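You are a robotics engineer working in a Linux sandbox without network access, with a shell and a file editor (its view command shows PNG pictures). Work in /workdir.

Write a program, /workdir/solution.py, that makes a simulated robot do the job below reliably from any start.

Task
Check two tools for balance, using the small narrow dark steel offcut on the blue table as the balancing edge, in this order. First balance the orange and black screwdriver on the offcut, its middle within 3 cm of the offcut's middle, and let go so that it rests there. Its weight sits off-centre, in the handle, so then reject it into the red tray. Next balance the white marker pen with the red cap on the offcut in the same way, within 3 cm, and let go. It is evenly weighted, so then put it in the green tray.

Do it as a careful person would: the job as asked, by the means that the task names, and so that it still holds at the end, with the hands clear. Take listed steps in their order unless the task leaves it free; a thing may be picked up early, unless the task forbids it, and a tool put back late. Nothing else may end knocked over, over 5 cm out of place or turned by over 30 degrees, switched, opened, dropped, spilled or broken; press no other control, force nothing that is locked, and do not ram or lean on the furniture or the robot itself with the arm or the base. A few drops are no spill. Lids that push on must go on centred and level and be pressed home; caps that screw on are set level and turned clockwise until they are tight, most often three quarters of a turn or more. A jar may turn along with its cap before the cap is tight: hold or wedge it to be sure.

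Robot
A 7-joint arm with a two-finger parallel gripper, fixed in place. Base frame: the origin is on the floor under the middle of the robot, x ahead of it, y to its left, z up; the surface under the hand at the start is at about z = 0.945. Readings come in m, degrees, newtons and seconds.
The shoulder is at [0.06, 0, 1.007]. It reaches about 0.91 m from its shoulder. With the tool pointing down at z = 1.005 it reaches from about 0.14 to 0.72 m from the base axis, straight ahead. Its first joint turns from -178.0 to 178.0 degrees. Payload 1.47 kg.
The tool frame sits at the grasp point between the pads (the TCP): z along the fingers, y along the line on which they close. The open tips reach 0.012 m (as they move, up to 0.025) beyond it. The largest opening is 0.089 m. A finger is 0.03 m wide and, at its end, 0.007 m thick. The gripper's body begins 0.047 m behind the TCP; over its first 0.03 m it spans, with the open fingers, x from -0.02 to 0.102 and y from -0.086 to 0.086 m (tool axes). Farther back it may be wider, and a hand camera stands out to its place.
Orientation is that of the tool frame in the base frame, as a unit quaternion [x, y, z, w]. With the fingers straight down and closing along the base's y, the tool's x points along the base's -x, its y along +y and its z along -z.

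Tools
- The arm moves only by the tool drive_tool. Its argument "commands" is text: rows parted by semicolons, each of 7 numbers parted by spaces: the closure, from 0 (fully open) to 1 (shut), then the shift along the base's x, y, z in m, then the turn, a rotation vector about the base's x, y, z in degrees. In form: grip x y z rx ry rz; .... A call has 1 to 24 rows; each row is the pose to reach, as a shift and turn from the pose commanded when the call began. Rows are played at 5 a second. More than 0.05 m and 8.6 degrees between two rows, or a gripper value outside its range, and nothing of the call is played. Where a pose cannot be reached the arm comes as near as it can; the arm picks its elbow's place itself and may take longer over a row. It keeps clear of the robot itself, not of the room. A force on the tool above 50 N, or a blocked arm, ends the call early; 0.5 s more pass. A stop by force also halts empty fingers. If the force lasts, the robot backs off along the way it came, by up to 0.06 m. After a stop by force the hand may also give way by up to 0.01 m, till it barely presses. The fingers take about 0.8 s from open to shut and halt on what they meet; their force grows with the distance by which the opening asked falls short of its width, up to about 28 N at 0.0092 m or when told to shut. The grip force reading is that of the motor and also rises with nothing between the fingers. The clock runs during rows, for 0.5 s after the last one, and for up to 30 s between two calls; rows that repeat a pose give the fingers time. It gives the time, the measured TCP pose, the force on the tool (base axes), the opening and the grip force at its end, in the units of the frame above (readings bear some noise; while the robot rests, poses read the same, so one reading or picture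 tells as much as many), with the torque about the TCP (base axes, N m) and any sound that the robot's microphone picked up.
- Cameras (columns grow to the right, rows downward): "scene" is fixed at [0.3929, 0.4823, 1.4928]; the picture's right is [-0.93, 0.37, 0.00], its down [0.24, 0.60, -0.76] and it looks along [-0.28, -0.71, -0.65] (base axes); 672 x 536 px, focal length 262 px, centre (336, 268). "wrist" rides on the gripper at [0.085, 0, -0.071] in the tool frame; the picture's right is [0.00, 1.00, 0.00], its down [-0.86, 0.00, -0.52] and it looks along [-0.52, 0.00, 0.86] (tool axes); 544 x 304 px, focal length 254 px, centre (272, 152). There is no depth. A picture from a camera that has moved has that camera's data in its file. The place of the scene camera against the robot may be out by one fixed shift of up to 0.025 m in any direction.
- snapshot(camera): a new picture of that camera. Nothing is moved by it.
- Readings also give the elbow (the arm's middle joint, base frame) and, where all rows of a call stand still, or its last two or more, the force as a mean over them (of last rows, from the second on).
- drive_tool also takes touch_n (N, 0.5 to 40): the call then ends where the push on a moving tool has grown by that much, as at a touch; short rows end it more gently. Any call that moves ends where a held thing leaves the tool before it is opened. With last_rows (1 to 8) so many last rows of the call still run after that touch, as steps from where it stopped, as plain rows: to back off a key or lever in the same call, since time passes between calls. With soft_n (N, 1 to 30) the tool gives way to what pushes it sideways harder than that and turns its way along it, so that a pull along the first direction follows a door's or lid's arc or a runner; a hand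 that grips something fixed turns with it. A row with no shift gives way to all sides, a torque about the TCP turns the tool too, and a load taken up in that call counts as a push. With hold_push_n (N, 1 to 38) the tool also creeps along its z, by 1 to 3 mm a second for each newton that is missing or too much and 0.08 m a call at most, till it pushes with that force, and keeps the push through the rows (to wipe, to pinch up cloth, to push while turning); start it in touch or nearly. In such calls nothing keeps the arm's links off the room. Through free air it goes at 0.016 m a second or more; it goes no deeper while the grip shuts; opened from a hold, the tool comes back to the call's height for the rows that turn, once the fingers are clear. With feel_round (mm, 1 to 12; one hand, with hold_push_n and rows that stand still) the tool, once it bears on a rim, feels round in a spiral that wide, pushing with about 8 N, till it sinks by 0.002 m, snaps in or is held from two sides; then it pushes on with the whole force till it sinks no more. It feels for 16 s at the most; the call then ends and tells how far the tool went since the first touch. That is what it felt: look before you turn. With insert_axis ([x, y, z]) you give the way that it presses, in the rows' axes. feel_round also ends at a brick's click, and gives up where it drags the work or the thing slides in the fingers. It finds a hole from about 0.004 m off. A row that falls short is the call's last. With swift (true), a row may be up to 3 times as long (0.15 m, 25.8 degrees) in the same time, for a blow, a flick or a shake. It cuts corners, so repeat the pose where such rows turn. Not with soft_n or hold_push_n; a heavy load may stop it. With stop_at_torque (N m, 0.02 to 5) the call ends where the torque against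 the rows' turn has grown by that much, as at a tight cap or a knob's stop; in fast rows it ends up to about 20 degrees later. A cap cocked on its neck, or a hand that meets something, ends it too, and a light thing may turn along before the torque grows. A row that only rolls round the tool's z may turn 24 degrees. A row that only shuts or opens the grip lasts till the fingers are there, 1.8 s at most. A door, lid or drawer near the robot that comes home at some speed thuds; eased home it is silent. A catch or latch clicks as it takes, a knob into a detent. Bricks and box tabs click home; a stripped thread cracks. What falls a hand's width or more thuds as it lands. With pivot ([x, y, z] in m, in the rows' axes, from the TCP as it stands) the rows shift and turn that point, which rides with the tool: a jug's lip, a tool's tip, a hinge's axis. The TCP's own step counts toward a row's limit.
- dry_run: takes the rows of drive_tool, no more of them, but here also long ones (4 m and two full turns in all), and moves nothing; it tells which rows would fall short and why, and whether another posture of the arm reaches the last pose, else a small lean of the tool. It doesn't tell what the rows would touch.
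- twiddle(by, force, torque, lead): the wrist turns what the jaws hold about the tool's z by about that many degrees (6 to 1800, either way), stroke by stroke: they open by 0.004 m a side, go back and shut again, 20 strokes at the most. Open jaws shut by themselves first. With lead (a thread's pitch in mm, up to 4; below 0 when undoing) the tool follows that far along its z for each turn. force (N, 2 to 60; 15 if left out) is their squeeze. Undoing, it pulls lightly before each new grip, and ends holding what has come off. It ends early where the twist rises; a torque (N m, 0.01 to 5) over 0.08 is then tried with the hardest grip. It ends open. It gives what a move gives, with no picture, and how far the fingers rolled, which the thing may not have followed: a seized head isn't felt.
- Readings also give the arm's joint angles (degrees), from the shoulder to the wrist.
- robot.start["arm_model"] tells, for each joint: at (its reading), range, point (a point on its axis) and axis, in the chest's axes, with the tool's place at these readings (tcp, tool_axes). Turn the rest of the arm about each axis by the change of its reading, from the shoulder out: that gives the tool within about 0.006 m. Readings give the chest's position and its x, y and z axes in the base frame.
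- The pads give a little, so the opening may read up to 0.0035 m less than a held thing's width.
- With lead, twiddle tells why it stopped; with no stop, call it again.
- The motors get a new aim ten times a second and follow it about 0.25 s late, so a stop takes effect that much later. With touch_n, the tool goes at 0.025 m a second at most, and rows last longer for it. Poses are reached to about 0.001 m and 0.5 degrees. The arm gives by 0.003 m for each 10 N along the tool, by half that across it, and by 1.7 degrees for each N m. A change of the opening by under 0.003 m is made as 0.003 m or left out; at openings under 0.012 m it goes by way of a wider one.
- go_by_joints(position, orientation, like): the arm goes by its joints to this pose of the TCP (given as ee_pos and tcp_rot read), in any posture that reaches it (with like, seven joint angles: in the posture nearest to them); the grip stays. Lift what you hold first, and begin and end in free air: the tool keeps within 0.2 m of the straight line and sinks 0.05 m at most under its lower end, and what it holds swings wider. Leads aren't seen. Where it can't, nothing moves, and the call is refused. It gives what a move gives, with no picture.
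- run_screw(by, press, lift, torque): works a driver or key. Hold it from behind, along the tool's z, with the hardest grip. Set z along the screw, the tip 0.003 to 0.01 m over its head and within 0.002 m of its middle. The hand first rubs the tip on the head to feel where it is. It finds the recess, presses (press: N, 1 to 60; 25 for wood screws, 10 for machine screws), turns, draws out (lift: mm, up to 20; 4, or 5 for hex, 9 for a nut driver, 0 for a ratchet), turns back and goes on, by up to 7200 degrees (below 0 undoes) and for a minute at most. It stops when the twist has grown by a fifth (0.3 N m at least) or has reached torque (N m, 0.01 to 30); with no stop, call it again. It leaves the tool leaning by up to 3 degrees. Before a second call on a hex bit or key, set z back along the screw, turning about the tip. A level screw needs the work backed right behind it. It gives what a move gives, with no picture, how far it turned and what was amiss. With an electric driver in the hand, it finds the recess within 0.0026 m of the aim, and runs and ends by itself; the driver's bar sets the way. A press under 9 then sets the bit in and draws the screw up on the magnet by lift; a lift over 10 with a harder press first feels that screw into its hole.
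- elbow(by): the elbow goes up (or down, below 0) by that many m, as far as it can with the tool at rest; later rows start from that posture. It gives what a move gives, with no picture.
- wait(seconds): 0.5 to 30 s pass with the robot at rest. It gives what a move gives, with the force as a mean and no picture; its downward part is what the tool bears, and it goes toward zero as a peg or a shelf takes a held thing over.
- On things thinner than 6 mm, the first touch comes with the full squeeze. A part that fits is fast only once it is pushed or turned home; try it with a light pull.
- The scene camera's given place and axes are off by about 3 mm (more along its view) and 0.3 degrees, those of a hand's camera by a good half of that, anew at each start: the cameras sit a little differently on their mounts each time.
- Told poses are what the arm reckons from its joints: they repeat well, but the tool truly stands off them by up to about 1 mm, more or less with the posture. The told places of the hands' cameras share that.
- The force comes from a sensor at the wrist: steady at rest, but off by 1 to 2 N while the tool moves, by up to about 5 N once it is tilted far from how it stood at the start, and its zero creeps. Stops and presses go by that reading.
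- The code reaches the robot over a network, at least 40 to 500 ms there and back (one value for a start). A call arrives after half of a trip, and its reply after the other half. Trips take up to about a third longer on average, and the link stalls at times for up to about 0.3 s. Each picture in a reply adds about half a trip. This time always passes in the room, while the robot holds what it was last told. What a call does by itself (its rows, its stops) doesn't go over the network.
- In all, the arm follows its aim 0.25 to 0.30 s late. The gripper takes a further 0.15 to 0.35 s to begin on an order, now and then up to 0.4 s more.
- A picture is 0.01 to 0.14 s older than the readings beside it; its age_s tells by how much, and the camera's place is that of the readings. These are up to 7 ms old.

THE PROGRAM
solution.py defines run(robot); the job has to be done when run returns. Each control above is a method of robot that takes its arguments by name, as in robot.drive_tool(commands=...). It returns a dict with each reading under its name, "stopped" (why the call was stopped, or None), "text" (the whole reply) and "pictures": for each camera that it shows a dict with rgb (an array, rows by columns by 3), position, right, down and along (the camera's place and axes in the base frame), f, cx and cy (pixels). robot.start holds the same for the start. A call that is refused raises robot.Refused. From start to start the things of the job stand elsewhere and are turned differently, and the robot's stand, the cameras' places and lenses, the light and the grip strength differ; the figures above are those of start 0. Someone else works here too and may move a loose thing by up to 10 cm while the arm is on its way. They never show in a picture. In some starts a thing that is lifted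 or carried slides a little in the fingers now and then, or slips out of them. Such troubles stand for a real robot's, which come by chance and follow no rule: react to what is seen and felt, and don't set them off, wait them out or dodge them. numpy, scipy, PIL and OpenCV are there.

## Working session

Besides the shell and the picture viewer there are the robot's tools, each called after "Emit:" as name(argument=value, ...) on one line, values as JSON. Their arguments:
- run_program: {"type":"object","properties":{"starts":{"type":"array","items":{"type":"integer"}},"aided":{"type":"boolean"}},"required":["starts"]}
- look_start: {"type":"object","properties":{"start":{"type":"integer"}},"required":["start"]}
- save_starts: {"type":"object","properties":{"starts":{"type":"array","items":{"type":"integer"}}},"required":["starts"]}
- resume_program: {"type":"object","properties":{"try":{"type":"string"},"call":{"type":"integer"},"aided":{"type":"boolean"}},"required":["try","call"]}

Start 0 reads:
t: 0.0
ee_pos: [0.2915, -0.2639, 1.1921]
tcp_rot: [-0.001, 1.0, 0.0, -0.001]
force: [0.0, 0.0, 0.0]
torque: [0.0, 0.0, 0.0]
opening: 0.0887
grasp_force: 0.1
joint angles: [-26.2, -20.5, -16.3, 98.9, -5.8, 100.9, 137.4]
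elbow: [0.0042, 0.0109, 1.299]
chest position: [0.0, -0.0002, 1.007]
chest axes: [[1.0, 0.0002, 0.0], [-0.0002, 1.0, 0.0], [0.0, 0.0, 1.0]]
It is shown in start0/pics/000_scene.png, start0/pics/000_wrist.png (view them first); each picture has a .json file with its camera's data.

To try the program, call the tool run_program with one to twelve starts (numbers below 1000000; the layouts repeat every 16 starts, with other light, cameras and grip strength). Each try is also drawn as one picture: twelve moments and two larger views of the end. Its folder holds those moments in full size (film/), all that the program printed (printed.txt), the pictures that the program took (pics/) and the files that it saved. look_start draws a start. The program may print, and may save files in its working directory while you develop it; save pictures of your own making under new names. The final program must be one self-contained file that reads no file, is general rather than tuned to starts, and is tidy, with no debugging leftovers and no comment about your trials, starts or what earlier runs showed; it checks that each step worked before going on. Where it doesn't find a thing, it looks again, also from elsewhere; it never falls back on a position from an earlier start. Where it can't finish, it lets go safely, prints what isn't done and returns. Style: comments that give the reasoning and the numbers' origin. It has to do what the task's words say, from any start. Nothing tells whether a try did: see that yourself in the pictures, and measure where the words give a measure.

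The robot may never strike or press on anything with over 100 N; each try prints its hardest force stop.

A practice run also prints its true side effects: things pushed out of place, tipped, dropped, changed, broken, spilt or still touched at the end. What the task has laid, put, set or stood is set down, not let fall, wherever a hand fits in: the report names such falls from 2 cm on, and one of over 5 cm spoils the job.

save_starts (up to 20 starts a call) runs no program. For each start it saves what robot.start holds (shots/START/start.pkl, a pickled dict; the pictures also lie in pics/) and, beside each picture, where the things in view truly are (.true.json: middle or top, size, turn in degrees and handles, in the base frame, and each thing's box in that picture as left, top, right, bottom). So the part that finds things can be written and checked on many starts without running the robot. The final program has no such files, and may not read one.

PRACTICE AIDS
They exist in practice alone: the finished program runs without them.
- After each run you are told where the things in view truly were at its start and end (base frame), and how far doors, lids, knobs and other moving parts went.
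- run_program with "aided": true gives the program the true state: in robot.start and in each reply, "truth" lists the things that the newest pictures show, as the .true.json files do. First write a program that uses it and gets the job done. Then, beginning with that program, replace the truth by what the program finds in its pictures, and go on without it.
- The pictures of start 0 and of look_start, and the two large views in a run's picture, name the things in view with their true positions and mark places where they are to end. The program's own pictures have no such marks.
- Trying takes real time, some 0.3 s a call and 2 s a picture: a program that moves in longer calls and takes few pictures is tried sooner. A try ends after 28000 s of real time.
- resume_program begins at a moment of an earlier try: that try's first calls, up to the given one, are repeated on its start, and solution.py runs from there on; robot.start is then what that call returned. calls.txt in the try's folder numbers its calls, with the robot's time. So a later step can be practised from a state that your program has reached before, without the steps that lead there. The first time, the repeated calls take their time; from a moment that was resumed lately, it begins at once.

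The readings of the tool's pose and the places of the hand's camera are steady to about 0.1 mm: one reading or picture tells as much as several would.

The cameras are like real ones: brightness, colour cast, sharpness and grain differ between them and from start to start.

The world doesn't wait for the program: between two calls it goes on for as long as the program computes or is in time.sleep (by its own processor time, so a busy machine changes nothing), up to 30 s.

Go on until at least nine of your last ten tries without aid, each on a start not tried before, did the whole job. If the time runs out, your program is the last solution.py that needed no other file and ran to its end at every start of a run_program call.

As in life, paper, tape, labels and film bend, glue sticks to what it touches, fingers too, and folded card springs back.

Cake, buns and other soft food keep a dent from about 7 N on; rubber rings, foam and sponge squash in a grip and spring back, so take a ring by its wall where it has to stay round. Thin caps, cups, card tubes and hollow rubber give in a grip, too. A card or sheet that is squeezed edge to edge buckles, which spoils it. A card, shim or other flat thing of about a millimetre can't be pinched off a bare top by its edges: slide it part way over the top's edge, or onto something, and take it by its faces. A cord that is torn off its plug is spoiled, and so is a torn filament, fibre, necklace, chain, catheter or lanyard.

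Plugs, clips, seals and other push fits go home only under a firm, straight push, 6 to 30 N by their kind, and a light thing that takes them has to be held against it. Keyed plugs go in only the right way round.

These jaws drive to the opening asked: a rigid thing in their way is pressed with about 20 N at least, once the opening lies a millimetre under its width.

```bash
cd /workdir; ls -laR . | head -50; cat start0/pics/*.json; nproc; free -g; python3 -c "import numpy, scipy, cv2, PIL; print(numpy.__version__, scipy.__version__, cv2.__version__, PIL.__version__)"; pip list 2>/dev/null
```

```text
.:
total 16
drwxr-xr-x  4 agent agent 4096 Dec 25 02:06 .
drwxr-xr-x 22 root  root  4096 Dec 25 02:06 ..
drwxr-xr-x  2 agent agent 4096 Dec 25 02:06 pics
drwxr-xr-x  3 agent agent 4096 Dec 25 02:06 start0

./pics:
total 8
drwxr-xr-x 2 agent agent 4096 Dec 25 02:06 .
drwxr-xr-x 4 agent agent 4096 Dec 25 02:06 ..

./start0:
total 12
drwxr-xr-x 3 agent agent 4096 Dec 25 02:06 .
drwxr-xr-x 4 agent agent 4096 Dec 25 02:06 ..
drwxr-xr-x 2 agent agent 4096 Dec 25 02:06 pics

./start0/pics:
total 776
drwxr-xr-x 2 agent agent   4096 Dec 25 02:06 .
drwxr-xr-x 3 agent agent   4096 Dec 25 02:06 ..
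-rw-r--r-- 1 agent agent    198 Jan  1  1970 000_scene.json
-rw-r--r-- 1 agent agent 509525 Jan  1  1970 000_scene.png
-rw-r--r-- 1 agent agent    196 Jan  1  1970 000_wrist.json
-rw-r--r-- 1 agent agent 262797 Jan  1  1970 000_wrist.png
{"position": [0.3929, 0.4823, 1.4928], "right": [-0.9282, 0.3722, 0.0], "down": [0.2406, 0.6001, -0.7629], "along": [-0.2839, -0.7081, -0.6465], "f": 261.8, "cx": 336.0, "cy": 268.0, "age_s": 0.092}{"position": [0.2064, -0.2635, 1.263], "right": [-0.0013, 1.0, -0.001], "down": [0.8559, 0.0017, 0.5171], "along": [0.5171, -0.0002, -0.8559], "f": 253.7, "cx": 272.0, "cy": 152.0, "age_s": 0.028}2
               total        used        free      shared  buff/cache   available
Mem:               3           0           3           0           0           3
Swap:              0           0           0
2.3.5 1.16.1 4.12.0 12.3.0
```

View /workdir/start0/pics/000_scene.png

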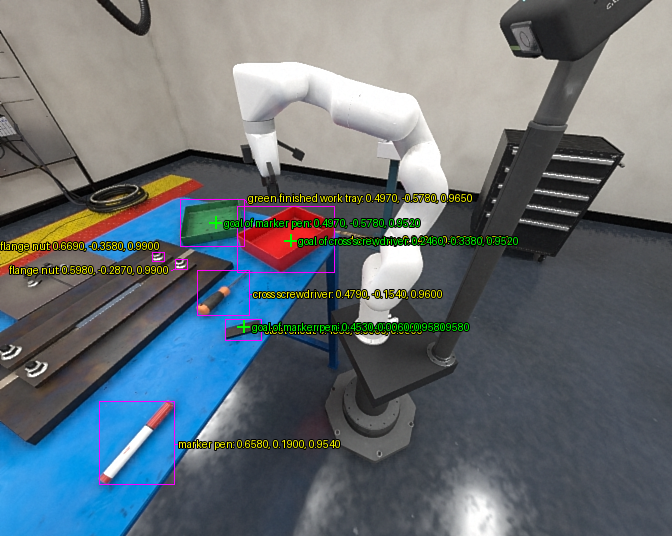

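View /workdir/start0/pics/000_wrist.png

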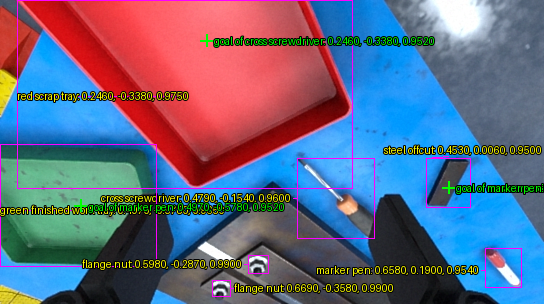

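Emit:
save_starts(starts=[0,1,2,3,4,5,6,7,8,9,10,11,12,13,14,15,16,17,18,19])

```text
shots/0: start.pkl, pics/000_scene.true.json, pics/000_wrist.true.json
shots/1: start.pkl, pics/000_scene.true.json, pics/000_wrist.true.json
shots/2: start.pkl, pics/000_scene.true.json, pics/000_wrist.true.json
shots/3: start.pkl, pics/000_scene.true.json, pics/000_wrist.true.json
shots/4: start.pkl, pics/000_scene.true.json, pics/000_wrist.true.json
shots/5: start.pkl, pics/000_scene.true.json, pics/000_wrist.true.json
start 6: the simulator could not run this start; take another
shots/7: start.pkl, pics/000_scene.true.json, pics/000_wrist.true.json
shots/8: start.pkl, pics/000_scene.true.json, pics/000_wrist.true.json
shots/9: start.pkl, pics/000_scene.true.json, pics/000_wrist.true.json
shots/10: start.pkl, pics/000_scene.true.json, pics/000_wrist.true.json
shots/11: start.pkl, pics/000_scene.true.json, pics/000_wrist.true.json
shots/12: start.pkl, pics/000_scene.true.json, pics/000_wrist.true.json
shots/13: start.pkl, pics/000_scene.true.json, pics/000_wrist.true.json
shots/14: start.pkl, pics/000_scene.true.json, pics/000_wrist.true.json
shots/15: start.pkl, pics/000_scene.true.json, pics/000_wrist.true.json
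shots/16: start.pkl, pics/000_scene.true.json, pics/000_wrist.true.json
shots/17: start.pkl, pics/000_scene.true.json, pics/000_wrist.true.json
shots/18: start.pkl, pics/000_scene.true.json, pics/000_wrist.true.json
shots/19: start.pkl, pics/000_scene.true.json, pics/000_wrist.true.json
```

```bash
cd /workdir; ls shots/0 shots/0/pics; cat shots/0/pics/000_scene.true.json; echo; cat shots/0/pics/000_wrist.true.json; python3 -c "
import pickle
d=pickle.load(open('shots/0/start.pkl','rb'))
for k,v in d.items():
    if k=='pictures':
        for c,p in v.items(): print(c,{a:(b if a!='rgb' else b.shape) for a,b in p.items()})
    else: print(k,repr(v))
"
```

```text
shots/0:
pics
start.pkl

shots/0/pics:
000_scene.json
000_scene.png
000_scene.true.json
000_wrist.json
000_wrist.png
000_wrist.true.json
{"time_s": 0.0, "things": [{"name": "cross screwdriver", "centre": [0.479, -0.154, 0.96], "size": [0.204, 0.034, 0.031], "yaw": -135.0, "tilt": 0, "foot_top_z": [0.945, 0.976], "handles": [[0.519, -0.114, 0.96]], "box": [197, 270, 249, 315]}, {"name": "steel offcut", "centre": [0.453, 0.006, 0.95], "size": [0.086, 0.03, 0.01], "yaw": -2.0, "tilt": 0, "foot_top_z": [0.945, 0.955], "box": [225, 319, 261, 340]}, {"name": "red scrap tray", "centre": [0.246, -0.338, 0.975], "size": [0.28, 0.22, 0.06], "yaw": 29.0, "tilt": 0, "foot_top_z": [0.945, 1.005], "box": [237, 206, 334, 272]}, {"name": "marker pen", "centre": [0.658, 0.19, 0.954], "size": [0.135, 0.02, 0.018], "yaw": -135.0, "tilt": 0, "foot_top_z": [0.945, 0.963], "box": [99, 401, 174, 484]}, {"name": "green finished work tray", "centre": [0.497, -0.578, 0.965], "size": [0.26, 0.22, 0.04], "yaw": -92.0, "tilt": 0, "foot_top_z": [0.945, 0.985], "box": [180, 199, 244, 246]}, {"name": "flange nut", "centre": [0.598, -0.287, 0.99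], "size": [0.029, 0.034, 0.015], "yaw": -135.0, "tilt": 0, "foot_top_z": [0.983, 0.998], "box": [175, 259, 187, 269]}, {"name": "flange nut", "centre": [0.669, -0.358, 0.99], "size": [0.029, 0.034, 0.015], "yaw": -135.0, "tilt": 0, "foot_top_z": [0.983, 0.998], "box": [152, 252, 164, 261]}]}
{"time_s": 0.0, "things": [{"name": "cross screwdriver", "centre": [0.479, -0.154, 0.96], "size": [0.204, 0.034, 0.031], "yaw": -135.0, "tilt": 0, "foot_top_z": [0.945, 0.976], "handles": [[0.519, -0.114, 0.96]], "box": [297, 158, 374, 238]}, {"name": "steel offcut", "centre": [0.453, 0.006, 0.95], "size": [0.086, 0.03, 0.01], "yaw": -2.0, "tilt": 0, "foot_top_z": [0.945, 0.955], "box": [426, 158, 470, 207]}, {"name": "red scrap tray", "centre": [0.246, -0.338, 0.975], "size": [0.28, 0.22, 0.06], "yaw": 29.0, "tilt": 0, "foot_top_z": [0.945, 1.005], "box": [17, 0, 352, 188]}, {"name": "marker pen", "centre": [0.658, 0.19, 0.954], "size": [0.135, 0.02, 0.018], "yaw": -135.0, "tilt": 0, "foot_top_z": [0.945, 0.963], "box": [485, 248, 521, 287]}, {"name": "green finished work tray", "centre": [0.497, -0.578, 0.965], "size": [0.26, 0.22, 0.04], "yaw": -92.0, "tilt": 0, "foot_top_z": [0.945, 0.985], "box": [0, 144, 156, 266]}, {"name": "flange nut", "centre": [0.598, -0.287, 0.99], "size": [0.029, 0.034, 0.015], "yaw": -135.0, "tilt": 0, "foot_top_z": [0.983, 0.998], "box": [248, 255, 268, 273]}, {"name": "flange nut", "centre": [0.669, -0.358, 0.99], "size": [0.029, 0.034, 0.015], "yaw": -135.0, "tilt": 0, "foot_top_z": [0.983, 0.998], "box": [212, 280, 230, 296]}]}stopped None
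text 't: 0.0\nee_pos: [0.2915, -0.2639, 1.1921]\ntcp_rot: [-0.001, 1.0, 0.0, -0.001]\nforce: [0.0, 0.0, 0.0]\ntorque: [0.0, 0.0, 0.0]\nopening: 0.0887\ngrasp_force: 0.1\njoint angles: [-26.2, -20.5, -16.3, 98.9, -5.8, 100.9, 137.4]\nelbow: [0.0042, 0.0109, 1.299]\nchest position: [0.0, -0.0002, 1.007]\nchest axes: [[1.0, 0.0002, 0.0], [-0.0002, 1.0, 0.0], [0.0, 0.0, 1.0]]'
t 0.0
ee_pos [0.2915, -0.2639, 1.1921]
tcp_rot [-0.001, 1.0, 0.0, -0.001]
force [0.0, 0.0, 0.0]
torque [0.0, 0.0, 0.0]
opening 0.0887
grasp_force 0.1
joint angles [-26.2, -20.5, -16.3, 98.9, -5.8, 100.9, 137.4]
elbow [0.0042, 0.0109, 1.299]
chest position [0.0, -0.0002, 1.007]
chest axes [[1.0, 0.0002, 0.0], [-0.0002, 1.0, 0.0], [0.0, 0.0, 1.0]]
scene {'position': array([0.3929, 0.4823, 1.4928]), 'right': array([-0.9282,  0.3722,  0.    ]), 'down': array([ 0.2406,  0.6001, -0.7629]), 'along': array([-0.2839, -0.7081, -0.6465]), 'f': 261.8, 'cx': 336.0, 'cy': 268.0, 'age_s': 0.092, 'rgb': (536, 672, 3)}
wrist {'position': array([ 0.2064, -0.2635,  1.263 ]), 'right': array([-0.0013,  1.    , -0.001 ]), 'down': array([0.8559, 0.0017, 0.5171]), 'along': array([ 5.171e-01, -2.000e-04, -8.559e-01]), 'f': 253.7, 'cx': 272.0, 'cy': 152.0, 'age_s': 0.028, 'rgb': (304, 544, 3)}
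arm_model {'at': [-26.15, -20.47, -16.33, 98.87, -5.79, 100.86, 137.36], 'range': [[-175.0, 175.0], [-116.0, 118.0], [-175.0, 175.0], [-3.0, 181.0], [-175.0, 175.0], [-95.0, 178.0], [-175.0, 175.0]], 'point': [[0.06, 0.0, 0.0], [0.06, 0.0, 0.0], [-0.032, 0.0452, 0.2745], [0.0039, 0.0111, 0.2921], [0.2358, -0.2125, 0.4319], [0.2358, -0.2125, 0.4319], [0.2916, -0.2639, 0.3348]], 'axis': [[0.0, 0.0, 1.0], [0.4407, 0.8976, 0.0], [-0.3138, 0.1541, 0.9369], [0.6594, 0.7453, 0.0983], [0.7233, -0.6647, 0.187], [0.6767, 0.7362, -0.0008], [-0.0016, 0.0003, -1.0]], 'slides': [False, False, False, False, False, False, False], 'tcp': [0.2913, -0.2639, 0.185], 'tool_axes': [[-1.0, -0.0008, 0.0016], [-0.0008, 1.0, 0.0003], [-0.0016, 0.0003, -1.0]]}
```

```bash
cd /workdir; python3 -c "
import pickle,json,glob,os
import numpy as np
for s in range(20):
    if not os.path.exists(f'shots/{s}/start.pkl'): continue
    d=pickle.load(open(f'shots/{s}/start.pkl','rb'))
    print('==',s,d['ee_pos'],d['tcp_rot'],d['joint angles'],d['chest position'],d['pictures']['scene']['position'],d['pictures']['scene']['along'],d['pictures']['scene']['f'],d['pictures']['wrist']['f'])
    T={}
    for c in ['scene','wrist']:
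        for t in json.load(open(f'shots/{s}/pics/000_{c}.true.json'))['things']:
            T.setdefault((t['name'],tuple(t['centre'])),[t,[]])[1].append(c)
    for k,(t,c) in sorted(T.items()):
        if 'nut' in t['name']: continue
        print('   ',t['name'][:14].ljust(14),t['centre'],t['size'],t['yaw'],t['foot_top_z'],c, 'r=%.2f'%np.hypot(*t['centre'][:2]))
"
python3 -c "
from PIL import Image
import os
S=[s for s in range(20) if os.path.exists(f'/workdir/shots/{s}/start.pkl')]
for n in range(4):
    im=Image.new('RGB',(672*3,536*2))
    for i,s in enumerate(S[n*6:n*6+6]):
        im.paste(Image.open(f'/workdir/shots/{s}/pics/000_scene.png'),(672*(i%3),536*(i//3)))
    im.save(f'/workdir/pics/scene{n}.png')
im=Image.new('RGB',(544*4,304*5))
for i,s in enumerate(S):
    im.paste(Image.open(f'/workdir/shots/{s}/pics/000_wrist.png'),(544*(i%4),304*(i//4)))
im.save(f'/workdir/pics/wrist0.png')
"
```

```text
== 0 [0.2915, -0.2639, 1.1921] [-0.001, 1.0, 0.0, -0.001] [-26.2, -20.5, -16.3, 98.9, -5.8, 100.9, 137.4] [0.0, -0.0002, 1.007] [0.3929 0.4823 1.4928] [-0.2839 -0.7081 -0.6465] 261.8 253.7
    cross screwdri [0.479, -0.154, 0.96] [0.204, 0.034, 0.031] -135.0 [0.945, 0.976] ['scene', 'wrist'] r=0.50
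    green finished [0.497, -0.578, 0.965] [0.26, 0.22, 0.04] -92.0 [0.945, 0.985] ['scene', 'wrist'] r=0.76
    marker pen     [0.658, 0.19, 0.954] [0.135, 0.02, 0.018] -135.0 [0.945, 0.963] ['scene', 'wrist'] r=0.68
    red scrap tray [0.246, -0.338, 0.975] [0.28, 0.22, 0.06] 29.0 [0.945, 1.005] ['scene', 'wrist'] r=0.42
    steel offcut   [0.453, 0.006, 0.95] [0.086, 0.03, 0.01] -2.0 [0.945, 0.955] ['scene', 'wrist'] r=0.45
== 1 [0.4034, -0.0811, 1.1634] [0.001, 1.0, -0.001, 0.0] [-96.1, -44.4, 46.6, 102.9, 32.3, 108.0, 132.1] [-0.0001, 0.0001, 1.0071] [ 0.0567 -0.6393  1.6475] [ 0.2692  0.4291 -0.8622] 285.5 253.7
    clamp bar      [0.731, -0.154, 0.978] [0.425, 0.07, 0.01] -135.0 [0.973, 0.983] ['scene', 'wrist'] r=0.75
    cross screwdri [0.706, 0.095, 0.96] [0.204, 0.034, 0.031] -135.0 [0.945, 0.976] ['scene', 'wrist'] r=0.71
    green finished [0.451, -0.492, 0.965] [0.26, 0.22, 0.04] -39.0 [0.945, 0.985] ['scene', 'wrist'] r=0.67
    marker pen     [0.625, 0.116, 0.954] [0.135, 0.02, 0.018] -135.0 [0.945, 0.963] ['scene', 'wrist'] r=0.64
    red scrap tray [0.214, -0.302, 0.975] [0.28, 0.22, 0.06] 33.0 [0.945, 1.005] ['scene', 'wrist'] r=0.37
    steel clamping [0.767, -0.189, 0.976] [0.55, 0.344, 0.062] -135.0 [0.945, 1.007] ['scene', 'wrist'] r=0.79
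    steel coupon   [0.74, -0.163, 0.971] [0.17, 0.075, 0.003] -135.0 [0.97, 0.973] ['scene', 'wrist'] r=0.76
    steel offcut   [0.388, -0.078, 0.95] [0.086, 0.03, 0.01] 100.0 [0.945, 0.955] ['scene', 'wrist'] r=0.40
== 2 [0.3911, -0.2653, 1.1621] [0.0, 1.0, 0.0, 0.0] [-32.8, -7.7, -5.2, 93.1, -0.7, 94.6, 141.9] [-0.0, 0.0002, 1.007] [ 0.4008 -0.6347  1.4892] [ 0.0293  0.6118 -0.7905] 348.3 253.7
    cross screwdri [0.747, 0.182, 0.96] [0.204, 0.034, 0.031] -135.0 [0.945, 0.976] ['scene', 'wrist'] r=0.77
    green finished [0.535, -0.539, 0.965] [0.26, 0.22, 0.04] -33.0 [0.945, 0.985] ['scene', 'wrist'] r=0.76
    marker pen     [0.59, 0.055, 0.954] [0.135, 0.02, 0.018] -135.0 [0.945, 0.963] ['scene', 'wrist'] r=0.59
    red scrap tray [0.278, -0.315, 0.975] [0.28, 0.22, 0.06] -36.0 [0.945, 1.005] ['scene', 'wrist'] r=0.42
    steel offcut   [0.469, -0.182, 0.95] [0.086, 0.03, 0.01] 0.0 [0.945, 0.955] ['scene', 'wrist'] r=0.50
== 3 [0.2583, -0.2492, 1.1732] [0.0, 1.0, 0.0, 0.0] [-51.3, -26.7, -0.1, 108.1, -0.1, 98.6, 128.6] [0.0, -0.0, 1.007] [ 0.2272 -0.6382  1.4882] [ 0.2877  0.4711 -0.8338] 297.1 253.7
    cross screwdri [0.584, -0.151, 0.96] [0.204, 0.034, 0.031] -135.0 [0.945, 0.976] ['scene', 'wrist'] r=0.60
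    green finished [0.504, -0.585, 0.965] [0.26, 0.22, 0.04] -107.0 [0.945, 0.985] ['scene', 'wrist'] r=0.77
    marker pen     [0.466, -0.101, 0.954] [0.135, 0.02, 0.018] -135.0 [0.945, 0.963] ['scene', 'wrist'] r=0.48
    red scrap tray [0.269, -0.339, 0.975] [0.28, 0.22, 0.06] -135.0 [0.945, 1.005] ['scene', 'wrist'] r=0.43
    steel offcut   [0.636, 0.027, 0.95] [0.086, 0.03, 0.01] -7.0 [0.945, 0.955] ['scene', 'wrist'] r=0.64
== 4 [0.4318, 0.2227, 1.1708] [0.0, 1.0, 0.0, 0.0] [31.1, -5.3, -0.2, 89.1, 0.0, 96.2, -149.1] [-0.0, -0.0, 1.0068] [ 0.0653 -0.4918  1.651 ] [ 0.6111  0.3279 -0.7204] 254.7 253.7
    cross screwdri [0.725, 0.211, 0.96] [0.204, 0.034, 0.031] -135.0 [0.945, 0.976] ['scene', 'wrist'] r=0.76
    green finished [0.565, -0.604, 0.965] [0.26, 0.22, 0.04] 153.0 [0.945, 0.985] ['scene', 'wrist'] r=0.83
    marker pen     [0.658, -0.08, 0.954] [0.135, 0.02, 0.018] -135.0 [0.945, 0.963] ['scene', 'wrist'] r=0.66
    red scrap tray [0.243, -0.328, 0.975] [0.28, 0.22, 0.06] -49.0 [0.945, 1.005] ['scene', 'wrist'] r=0.41
    steel offcut   [0.461, -0.018, 0.95] [0.086, 0.03, 0.01] 95.0 [0.945, 0.955] ['scene', 'wrist'] r=0.46
== 5 [0.239, 0.2799, 1.2395] [0.001, 1.0, -0.001, 0.001] [54.2, -18.4, 2.3, 89.4, 0.6, 109.0, -123.3] [0.0, -0.0, 1.0071] [0.4051 0.6349 1.4897] [ 0.2029 -0.6039 -0.7708] 299.4 253.7
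    cross screwdri [0.518, 0.202, 0.96] [0.204, 0.034, 0.031] -90.0 [0.945, 0.976] ['scene', 'wrist'] r=0.56
    green finished [0.82, -0.097, 0.965] [0.26, 0.22, 0.04] -77.0 [0.945, 0.985] ['scene', 'wrist'] r=0.83
    marker pen     [0.46, 0.444, 0.954] [0.135, 0.02, 0.018] -90.0 [0.945, 0.963] ['scene', 'wrist'] r=0.64
    red scrap tray [0.498, -0.108, 0.975] [0.28, 0.22, 0.06] 158.0 [0.945, 1.005] ['scene', 'wrist'] r=0.51
    steel offcut   [0.409, 0.116, 0.95] [0.086, 0.03, 0.01] 143.0 [0.945, 0.955] ['scene', 'wrist'] r=0.43
== 7 [0.2603, -0.3823, 1.2013] [0.0, 1.0, 0.001, 0.0] [-58.8, -3.1, -3.3, 81.3, -0.2, 101.9, 117.8] [0.0001, 0.0001, 1.0071] [ 0.4005 -0.6374  1.4874] [ 0.0181  0.505  -0.8629] 327.7 253.7
    cross screwdri [0.655, 0.061, 0.96] [0.204, 0.034, 0.031] -135.0 [0.945, 0.976] ['scene', 'wrist'] r=0.66
    green finished [0.592, -0.596, 0.965] [0.26, 0.22, 0.04] 124.0 [0.945, 0.985] ['scene', 'wrist'] r=0.84
    marker pen     [0.616, -0.104, 0.954] [0.135, 0.02, 0.018] -135.0 [0.945, 0.963] ['scene', 'wrist'] r=0.62
    red scrap tray [0.325, -0.361, 0.975] [0.28, 0.22, 0.06] -150.0 [0.945, 1.005] ['scene', 'wrist'] r=0.49
    steel offcut   [0.477, -0.137, 0.95] [0.086, 0.03, 0.01] 18.0 [0.945, 0.955] ['scene', 'wrist'] r=0.50
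== 8 [0.4337, -0.0505, 1.1662] [0.0, 1.0, 0.0, 0.0] [-94.8, -41.6, 51.5, 98.3, 33.0, 107.5, 139.5] [-0.0001, -0.0001, 1.007] [ 0.2284 -0.6429  1.6466] [ 0.3366  0.2832 -0.8981] 317.2 253.7
    clamp bar      [0.767, -0.26, 0.978] [0.425, 0.07, 0.01] -135.0 [0.973, 0.983] ['scene', 'wrist'] r=0.81
    cross screwdri [0.778, -0.017, 0.96] [0.204, 0.034, 0.031] -135.0 [0.945, 0.976] ['scene', 'wrist'] r=0.78
    green finished [0.506, -0.619, 0.965] [0.26, 0.22, 0.04] -32.0 [0.945, 0.985] ['scene', 'wrist'] r=0.80
    marker pen     [0.636, 0.032, 0.954] [0.135, 0.02, 0.018] -135.0 [0.945, 0.963] ['scene', 'wrist'] r=0.64
    red scrap tray [0.27, -0.389, 0.975] [0.28, 0.22, 0.06] -44.0 [0.945, 1.005] ['scene', 'wrist'] r=0.47
    steel coupon   [0.775, -0.269, 0.971] [0.17, 0.075, 0.003] -135.0 [0.97, 0.973] ['scene', 'wrist'] r=0.82
    steel offcut   [0.578, -0.194, 0.95] [0.086, 0.03, 0.01] -69.0 [0.945, 0.955] ['scene', 'wrist'] r=0.61
== 9 [0.3132, -0.2173, 1.2223] [0.0, 1.0, 0.0, 0.0] [-35.2, -20.0, -3.8, 93.9, -1.3, 106.0, 140.9] [0.0001, 0.0001, 1.0071] [ 0.4017 -0.635   1.489 ] [ 0.0665  0.5998 -0.7974] 311.4 253.7
    cross screwdri [0.774, 0.066, 0.96] [0.204, 0.034, 0.031] -135.0 [0.945, 0.976] ['scene', 'wrist'] r=0.78
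    green finished [0.508, -0.539, 0.965] [0.26, 0.22, 0.04] 151.0 [0.945, 0.985] ['scene', 'wrist'] r=0.74
    marker pen     [0.638, 0.013, 0.954] [0.135, 0.02, 0.018] -135.0 [0.945, 0.963] ['scene', 'wrist'] r=0.64
    red scrap tray [0.296, -0.289, 0.975] [0.28, 0.22, 0.06] 40.0 [0.945, 1.005] ['scene', 'wrist'] r=0.41
    steel offcut   [0.45, -0.095, 0.95] [0.086, 0.03, 0.01] 173.0 [0.945, 0.955] ['scene', 'wrist'] r=0.46
== 10 [0.3808, -0.093, 1.2297] [-0.001, 1.0, -0.001, 0.0] [-101.2, -39.6, 43.8, 89.5, 29.9, 117.7, 130.2] [0.0, 0.0002, 1.0071] [ 0.2208 -0.4908  1.6457] [ 0.0314  0.3685 -0.9291] 293.9 253.7
    clamp bar      [0.696, -0.26, 0.978] [0.425, 0.07, 0.01] -135.0 [0.973, 0.983] ['scene', 'wrist'] r=0.74
    cross screwdri [0.513, -0.143, 0.96] [0.204, 0.034, 0.031] -135.0 [0.945, 0.976] ['scene', 'wrist'] r=0.53
    green finished [0.477, -0.643, 0.965] [0.26, 0.22, 0.04] -134.0 [0.945, 0.985] ['scene', 'wrist'] r=0.80
    marker pen     [0.631, 0.045, 0.954] [0.135, 0.02, 0.018] -135.0 [0.945, 0.963] ['scene', 'wrist'] r=0.63
    red scrap tray [0.258, -0.329, 0.975] [0.28, 0.22, 0.06] -135.0 [0.945, 1.005] ['scene', 'wrist'] r=0.42
    steel coupon   [0.705, -0.269, 0.971] [0.17, 0.075, 0.003] -135.0 [0.97, 0.973] ['scene', 'wrist'] r=0.75
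    steel offcut   [0.373, -0.417, 0.95] [0.086, 0.03, 0.01] -133.0 [0.945, 0.955] ['scene', 'wrist'] r=0.56
== 11 [0.4548, 0.0048, 1.197] [0.0, 1.0, 0.001, 0.0] [87.1, -31.4, -56.4, 88.6, -27.1, 108.0, -154.0] [0.0, -0.0001, 1.0071] [ 0.2302 -0.6412  1.6479] [ 0.4056  0.3532 -0.843 ] 320.6 253.7
    clamp bar      [0.767, -0.189, 0.978] [0.425, 0.07, 0.01] -135.0 [0.973, 0.983] ['scene', 'wrist'] r=0.79
    cross screwdri [0.638, 0.072, 0.96] [0.204, 0.034, 0.031] -135.0 [0.945, 0.976] ['scene', 'wrist'] r=0.64
    green finished [0.448, -0.558, 0.965] [0.26, 0.22, 0.04] 51.0 [0.945, 0.985] ['scene', 'wrist'] r=0.72
    marker pen     [0.529, 0.026, 0.954] [0.135, 0.02, 0.018] -135.0 [0.945, 0.963] ['scene', 'wrist'] r=0.53
    red scrap tray [0.269, -0.339, 0.975] [0.28, 0.22, 0.06] -135.0 [0.945, 1.005] ['scene', 'wrist'] r=0.43
    steel coupon   [0.775, -0.198, 0.971] [0.17, 0.075, 0.003] -135.0 [0.97, 0.973] ['scene', 'wrist'] r=0.80
    steel offcut   [0.522, -0.103, 0.95] [0.086, 0.03, 0.01] 75.0 [0.945, 0.955] ['scene', 'wrist'] r=0.53
== 12 [0.3534, 0.0999, 1.2578] [0.0, 1.0, 0.0, 0.0] [87.1, -31.3, -37.3, 86.0, -20.9, 118.1, -136.3] [0.0, 0.0001, 1.0068] [ 0.2225 -0.6326  1.4913] [ 0.0992  0.6979 -0.7093] 271.4 253.7
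    cross screwdri [0.498, 0.006, 0.96] [0.204, 0.034, 0.031] -135.0 [0.945, 0.976] ['scene', 'wrist'] r=0.50
    green finished [0.449, -0.562, 0.965] [0.26, 0.22, 0.04] 136.0 [0.945, 0.985] ['scene', 'wrist'] r=0.72
    marker pen     [0.703, 0.222, 0.954] [0.135, 0.02, 0.018] -135.0 [0.945, 0.963] ['scene', 'wrist'] r=0.74
    red scrap tray [0.26, -0.286, 0.975] [0.28, 0.22, 0.06] -132.0 [0.945, 1.005] ['scene', 'wrist'] r=0.39
    steel offcut   [0.513, -0.143, 0.95] [0.086, 0.03, 0.01] -46.0 [0.945, 0.955] ['scene', 'wrist'] r=0.53
== 13 [0.3802, -0.0943, 1.2316] [0.0, 1.0, 0.0, 0.0] [-101.2, -38.9, 43.9, 88.9, 29.6, 117.9, 130.5] [-0.0001, -0.0001, 1.0072] [ 0.0655 -0.6407  1.4917] [ 0.6197  0.3729 -0.6906] 333.0 253.7
    cross screwdri [0.825, 0.089, 0.96] [0.204, 0.034, 0.031] -135.0 [0.945, 0.976] ['scene', 'wrist'] r=0.83
    green finished [0.467, -0.563, 0.965] [0.26, 0.22, 0.04] -39.0 [0.945, 0.985] ['scene', 'wrist'] r=0.73
    marker pen     [0.56, 0.013, 0.954] [0.135, 0.02, 0.018] -135.0 [0.945, 0.963] ['scene', 'wrist'] r=0.56
    red scrap tray [0.289, -0.303, 0.975] [0.28, 0.22, 0.06] -52.0 [0.945, 1.005] ['scene', 'wrist'] r=0.42
    steel offcut   [0.552, -0.143, 0.95] [0.086, 0.03, 0.01] -137.0 [0.945, 0.955] ['scene', 'wrist'] r=0.57
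== 14 [0.3888, -0.0473, 1.2557] [0.0, 1.0, -0.001, 0.001] [-42.2, -18.7, 23.4, 84.5, 7.9, 112.5, 163.2] [0.0, 0.0, 1.0071] [ 0.0605 -0.4875  1.6501] [ 0.4198  0.4995 -0.7578] 286.2 253.7
    cross screwdri [0.662, 0.039, 0.96] [0.204, 0.034, 0.031] -135.0 [0.945, 0.976] ['scene', 'wrist'] r=0.66
    green finished [0.496, -0.548, 0.965] [0.26, 0.22, 0.04] -131.0 [0.945, 0.985] ['scene', 'wrist'] r=0.74
    marker pen     [0.501, 0.056, 0.954] [0.135, 0.02, 0.018] -135.0 [0.945, 0.963] ['scene', 'wrist'] r=0.50
    red scrap tray [0.229, -0.291, 0.975] [0.28, 0.22, 0.06] -138.0 [0.945, 1.005] ['scene', 'wrist'] r=0.37
    steel offcut   [0.38, -0.159, 0.95] [0.086, 0.03, 0.01] -45.0 [0.945, 0.955] ['scene', 'wrist'] r=0.41
== 15 [0.3901, 0.0586, 1.1592] [0.001, 1.0, -0.002, 0.001] [92.5, -48.2, -43.7, 106.0, -33.3, 109.5, -132.3] [-0.0, 0.0001, 1.007] [ 0.2305 -0.4921  1.4878] [ 0.4228  0.316  -0.8493] 253.6 253.7
    cross screwdri [0.525, 0.024, 0.96] [0.204, 0.034, 0.031] -135.0 [0.945, 0.976] ['scene', 'wrist'] r=0.53
    green finished [0.512, -0.581, 0.965] [0.26, 0.22, 0.04] -100.0 [0.945, 0.985] ['scene', 'wrist'] r=0.77
    marker pen     [0.454, -0.147, 0.954] [0.135, 0.02, 0.018] -135.0 [0.945, 0.963] ['scene', 'wrist'] r=0.48
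    red scrap tray [0.244, -0.302, 0.975] [0.28, 0.22, 0.06] -130.0 [0.945, 1.005] ['scene', 'wrist'] r=0.39
    steel offcut   [0.357, -0.098, 0.95] [0.086, 0.03, 0.01] -112.0 [0.945, 0.955] ['scene', 'wrist'] r=0.37
== 16 [0.3977, -0.1026, 1.2565] [0.0, 1.0, 0.0, 0.0] [-43.8, -13.7, 20.4, 80.7, 5.1, 112.0, 157.9] [0.0002, 0.0001, 1.007] [ 0.2177 -0.6352  1.489 ] [-0.0915  0.5935 -0.7996] 238.6 253.7
    clamp bar      [0.731, -0.154, 0.978] [0.425, 0.07, 0.01] -135.0 [0.973, 0.983] ['scene', 'wrist'] r=0.75
    cross screwdri [0.48, -0.154, 0.96] [0.204, 0.034, 0.031] -135.0 [0.945, 0.976] ['scene', 'wrist'] r=0.50
    green finished [0.497, -0.578, 0.965] [0.26, 0.22, 0.04] -92.0 [0.945, 0.985] ['scene', 'wrist'] r=0.76
    marker pen     [0.658, 0.19, 0.954] [0.135, 0.02, 0.018] -135.0 [0.945, 0.963] ['scene', 'wrist'] r=0.68
    red scrap tray [0.246, -0.338, 0.975] [0.28, 0.22, 0.06] 29.0 [0.945, 1.005] ['scene', 'wrist'] r=0.42
    steel coupon   [0.74, -0.163, 0.971] [0.17, 0.075, 0.003] -135.0 [0.97, 0.973] ['scene', 'wrist'] r=0.76
    steel offcut   [0.453, 0.006, 0.95] [0.086, 0.03, 0.01] -2.0 [0.945, 0.955] ['scene', 'wrist'] r=0.45
== 17 [0.3862, -0.2552, 1.2129] [-0.001, 1.0, 0.0, 0.0] [-38.3, -5.7, 0.3, 82.0, 0.0, 103.6, 141.9] [0.0001, 0.0001, 1.0069] [0.3996 0.4853 1.6488] [-0.0136 -0.5861 -0.8101] 300.0 253.7
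    clamp bar      [0.731, -0.154, 0.978] [0.425, 0.07, 0.01] -135.0 [0.973, 0.983] ['scene', 'wrist'] r=0.75
    cross screwdri [0.706, 0.095, 0.96] [0.204, 0.034, 0.031] -135.0 [0.945, 0.976] ['scene', 'wrist'] r=0.71
    green finished [0.451, -0.492, 0.965] [0.26, 0.22, 0.04] -39.0 [0.945, 0.985] ['scene', 'wrist'] r=0.67
    marker pen     [0.625, 0.116, 0.954] [0.135, 0.02, 0.018] -135.0 [0.945, 0.963] ['scene', 'wrist'] r=0.64
    red scrap tray [0.214, -0.302, 0.975] [0.28, 0.22, 0.06] 33.0 [0.945, 1.005] ['scene', 'wrist'] r=0.37
    steel coupon   [0.74, -0.163, 0.971] [0.17, 0.075, 0.003] -135.0 [0.97, 0.973] ['scene', 'wrist'] r=0.76
    steel offcut   [0.388, -0.078, 0.95] [0.086, 0.03, 0.01] 100.0 [0.945, 0.955] ['scene', 'wrist'] r=0.40
== 18 [0.3916, 0.0118, 1.1566] [0.0, 1.0, 0.0, 0.0] [-84.4, -52.1, 43.5, 106.6, 35.8, 111.9, 140.9] [0.0001, -0.0, 1.007] [ 0.2182 -0.6381  1.6471] [-0.0686  0.474  -0.8778] 261.1 253.7
    cross screwdri [0.747, 0.182, 0.96] [0.204, 0.034, 0.031] -135.0 [0.945, 0.976] ['scene', 'wrist'] r=0.77
    green finished [0.535, -0.539, 0.965] [0.26, 0.22, 0.04] -33.0 [0.945, 0.985] ['scene', 'wrist'] r=0.76
    marker pen     [0.59, 0.055, 0.954] [0.135, 0.02, 0.018] -135.0 [0.945, 0.963] ['scene', 'wrist'] r=0.59
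    red scrap tray [0.278, -0.315, 0.975] [0.28, 0.22, 0.06] -36.0 [0.945, 1.005] ['scene', 'wrist'] r=0.42
    steel offcut   [0.469, -0.182, 0.95] [0.086, 0.03, 0.01] 0.0 [0.945, 0.955] ['scene', 'wrist'] r=0.50
== 19 [0.3873, -0.0588, 1.2185] [-0.002, 1.0, 0.0, -0.001] [-100.9, -45.1, 43.4, 91.8, 33.9, 119.5, 131.0] [-0.0001, -0.0, 1.007] [ 0.0608 -0.6346  1.4924] [ 0.4284  0.615  -0.662 ] 304.0 253.7
    cross screwdri [0.584, -0.151, 0.96] [0.204, 0.034, 0.031] -135.0 [0.945, 0.976] ['scene', 'wrist'] r=0.60
    green finished [0.504, -0.585, 0.965] [0.26, 0.22, 0.04] -107.0 [0.945, 0.985] ['scene', 'wrist'] r=0.77
    marker pen     [0.466, -0.101, 0.954] [0.135, 0.02, 0.018] -135.0 [0.945, 0.963] ['scene', 'wrist'] r=0.48
    red scrap tray [0.269, -0.339, 0.975] [0.28, 0.22, 0.06] -135.0 [0.945, 1.005] ['scene', 'wrist'] r=0.43
    steel offcut   [0.636, 0.027, 0.95] [0.086, 0.03, 0.01] -7.0 [0.945, 0.955] ['scene', 'wrist'] r=0.64
```

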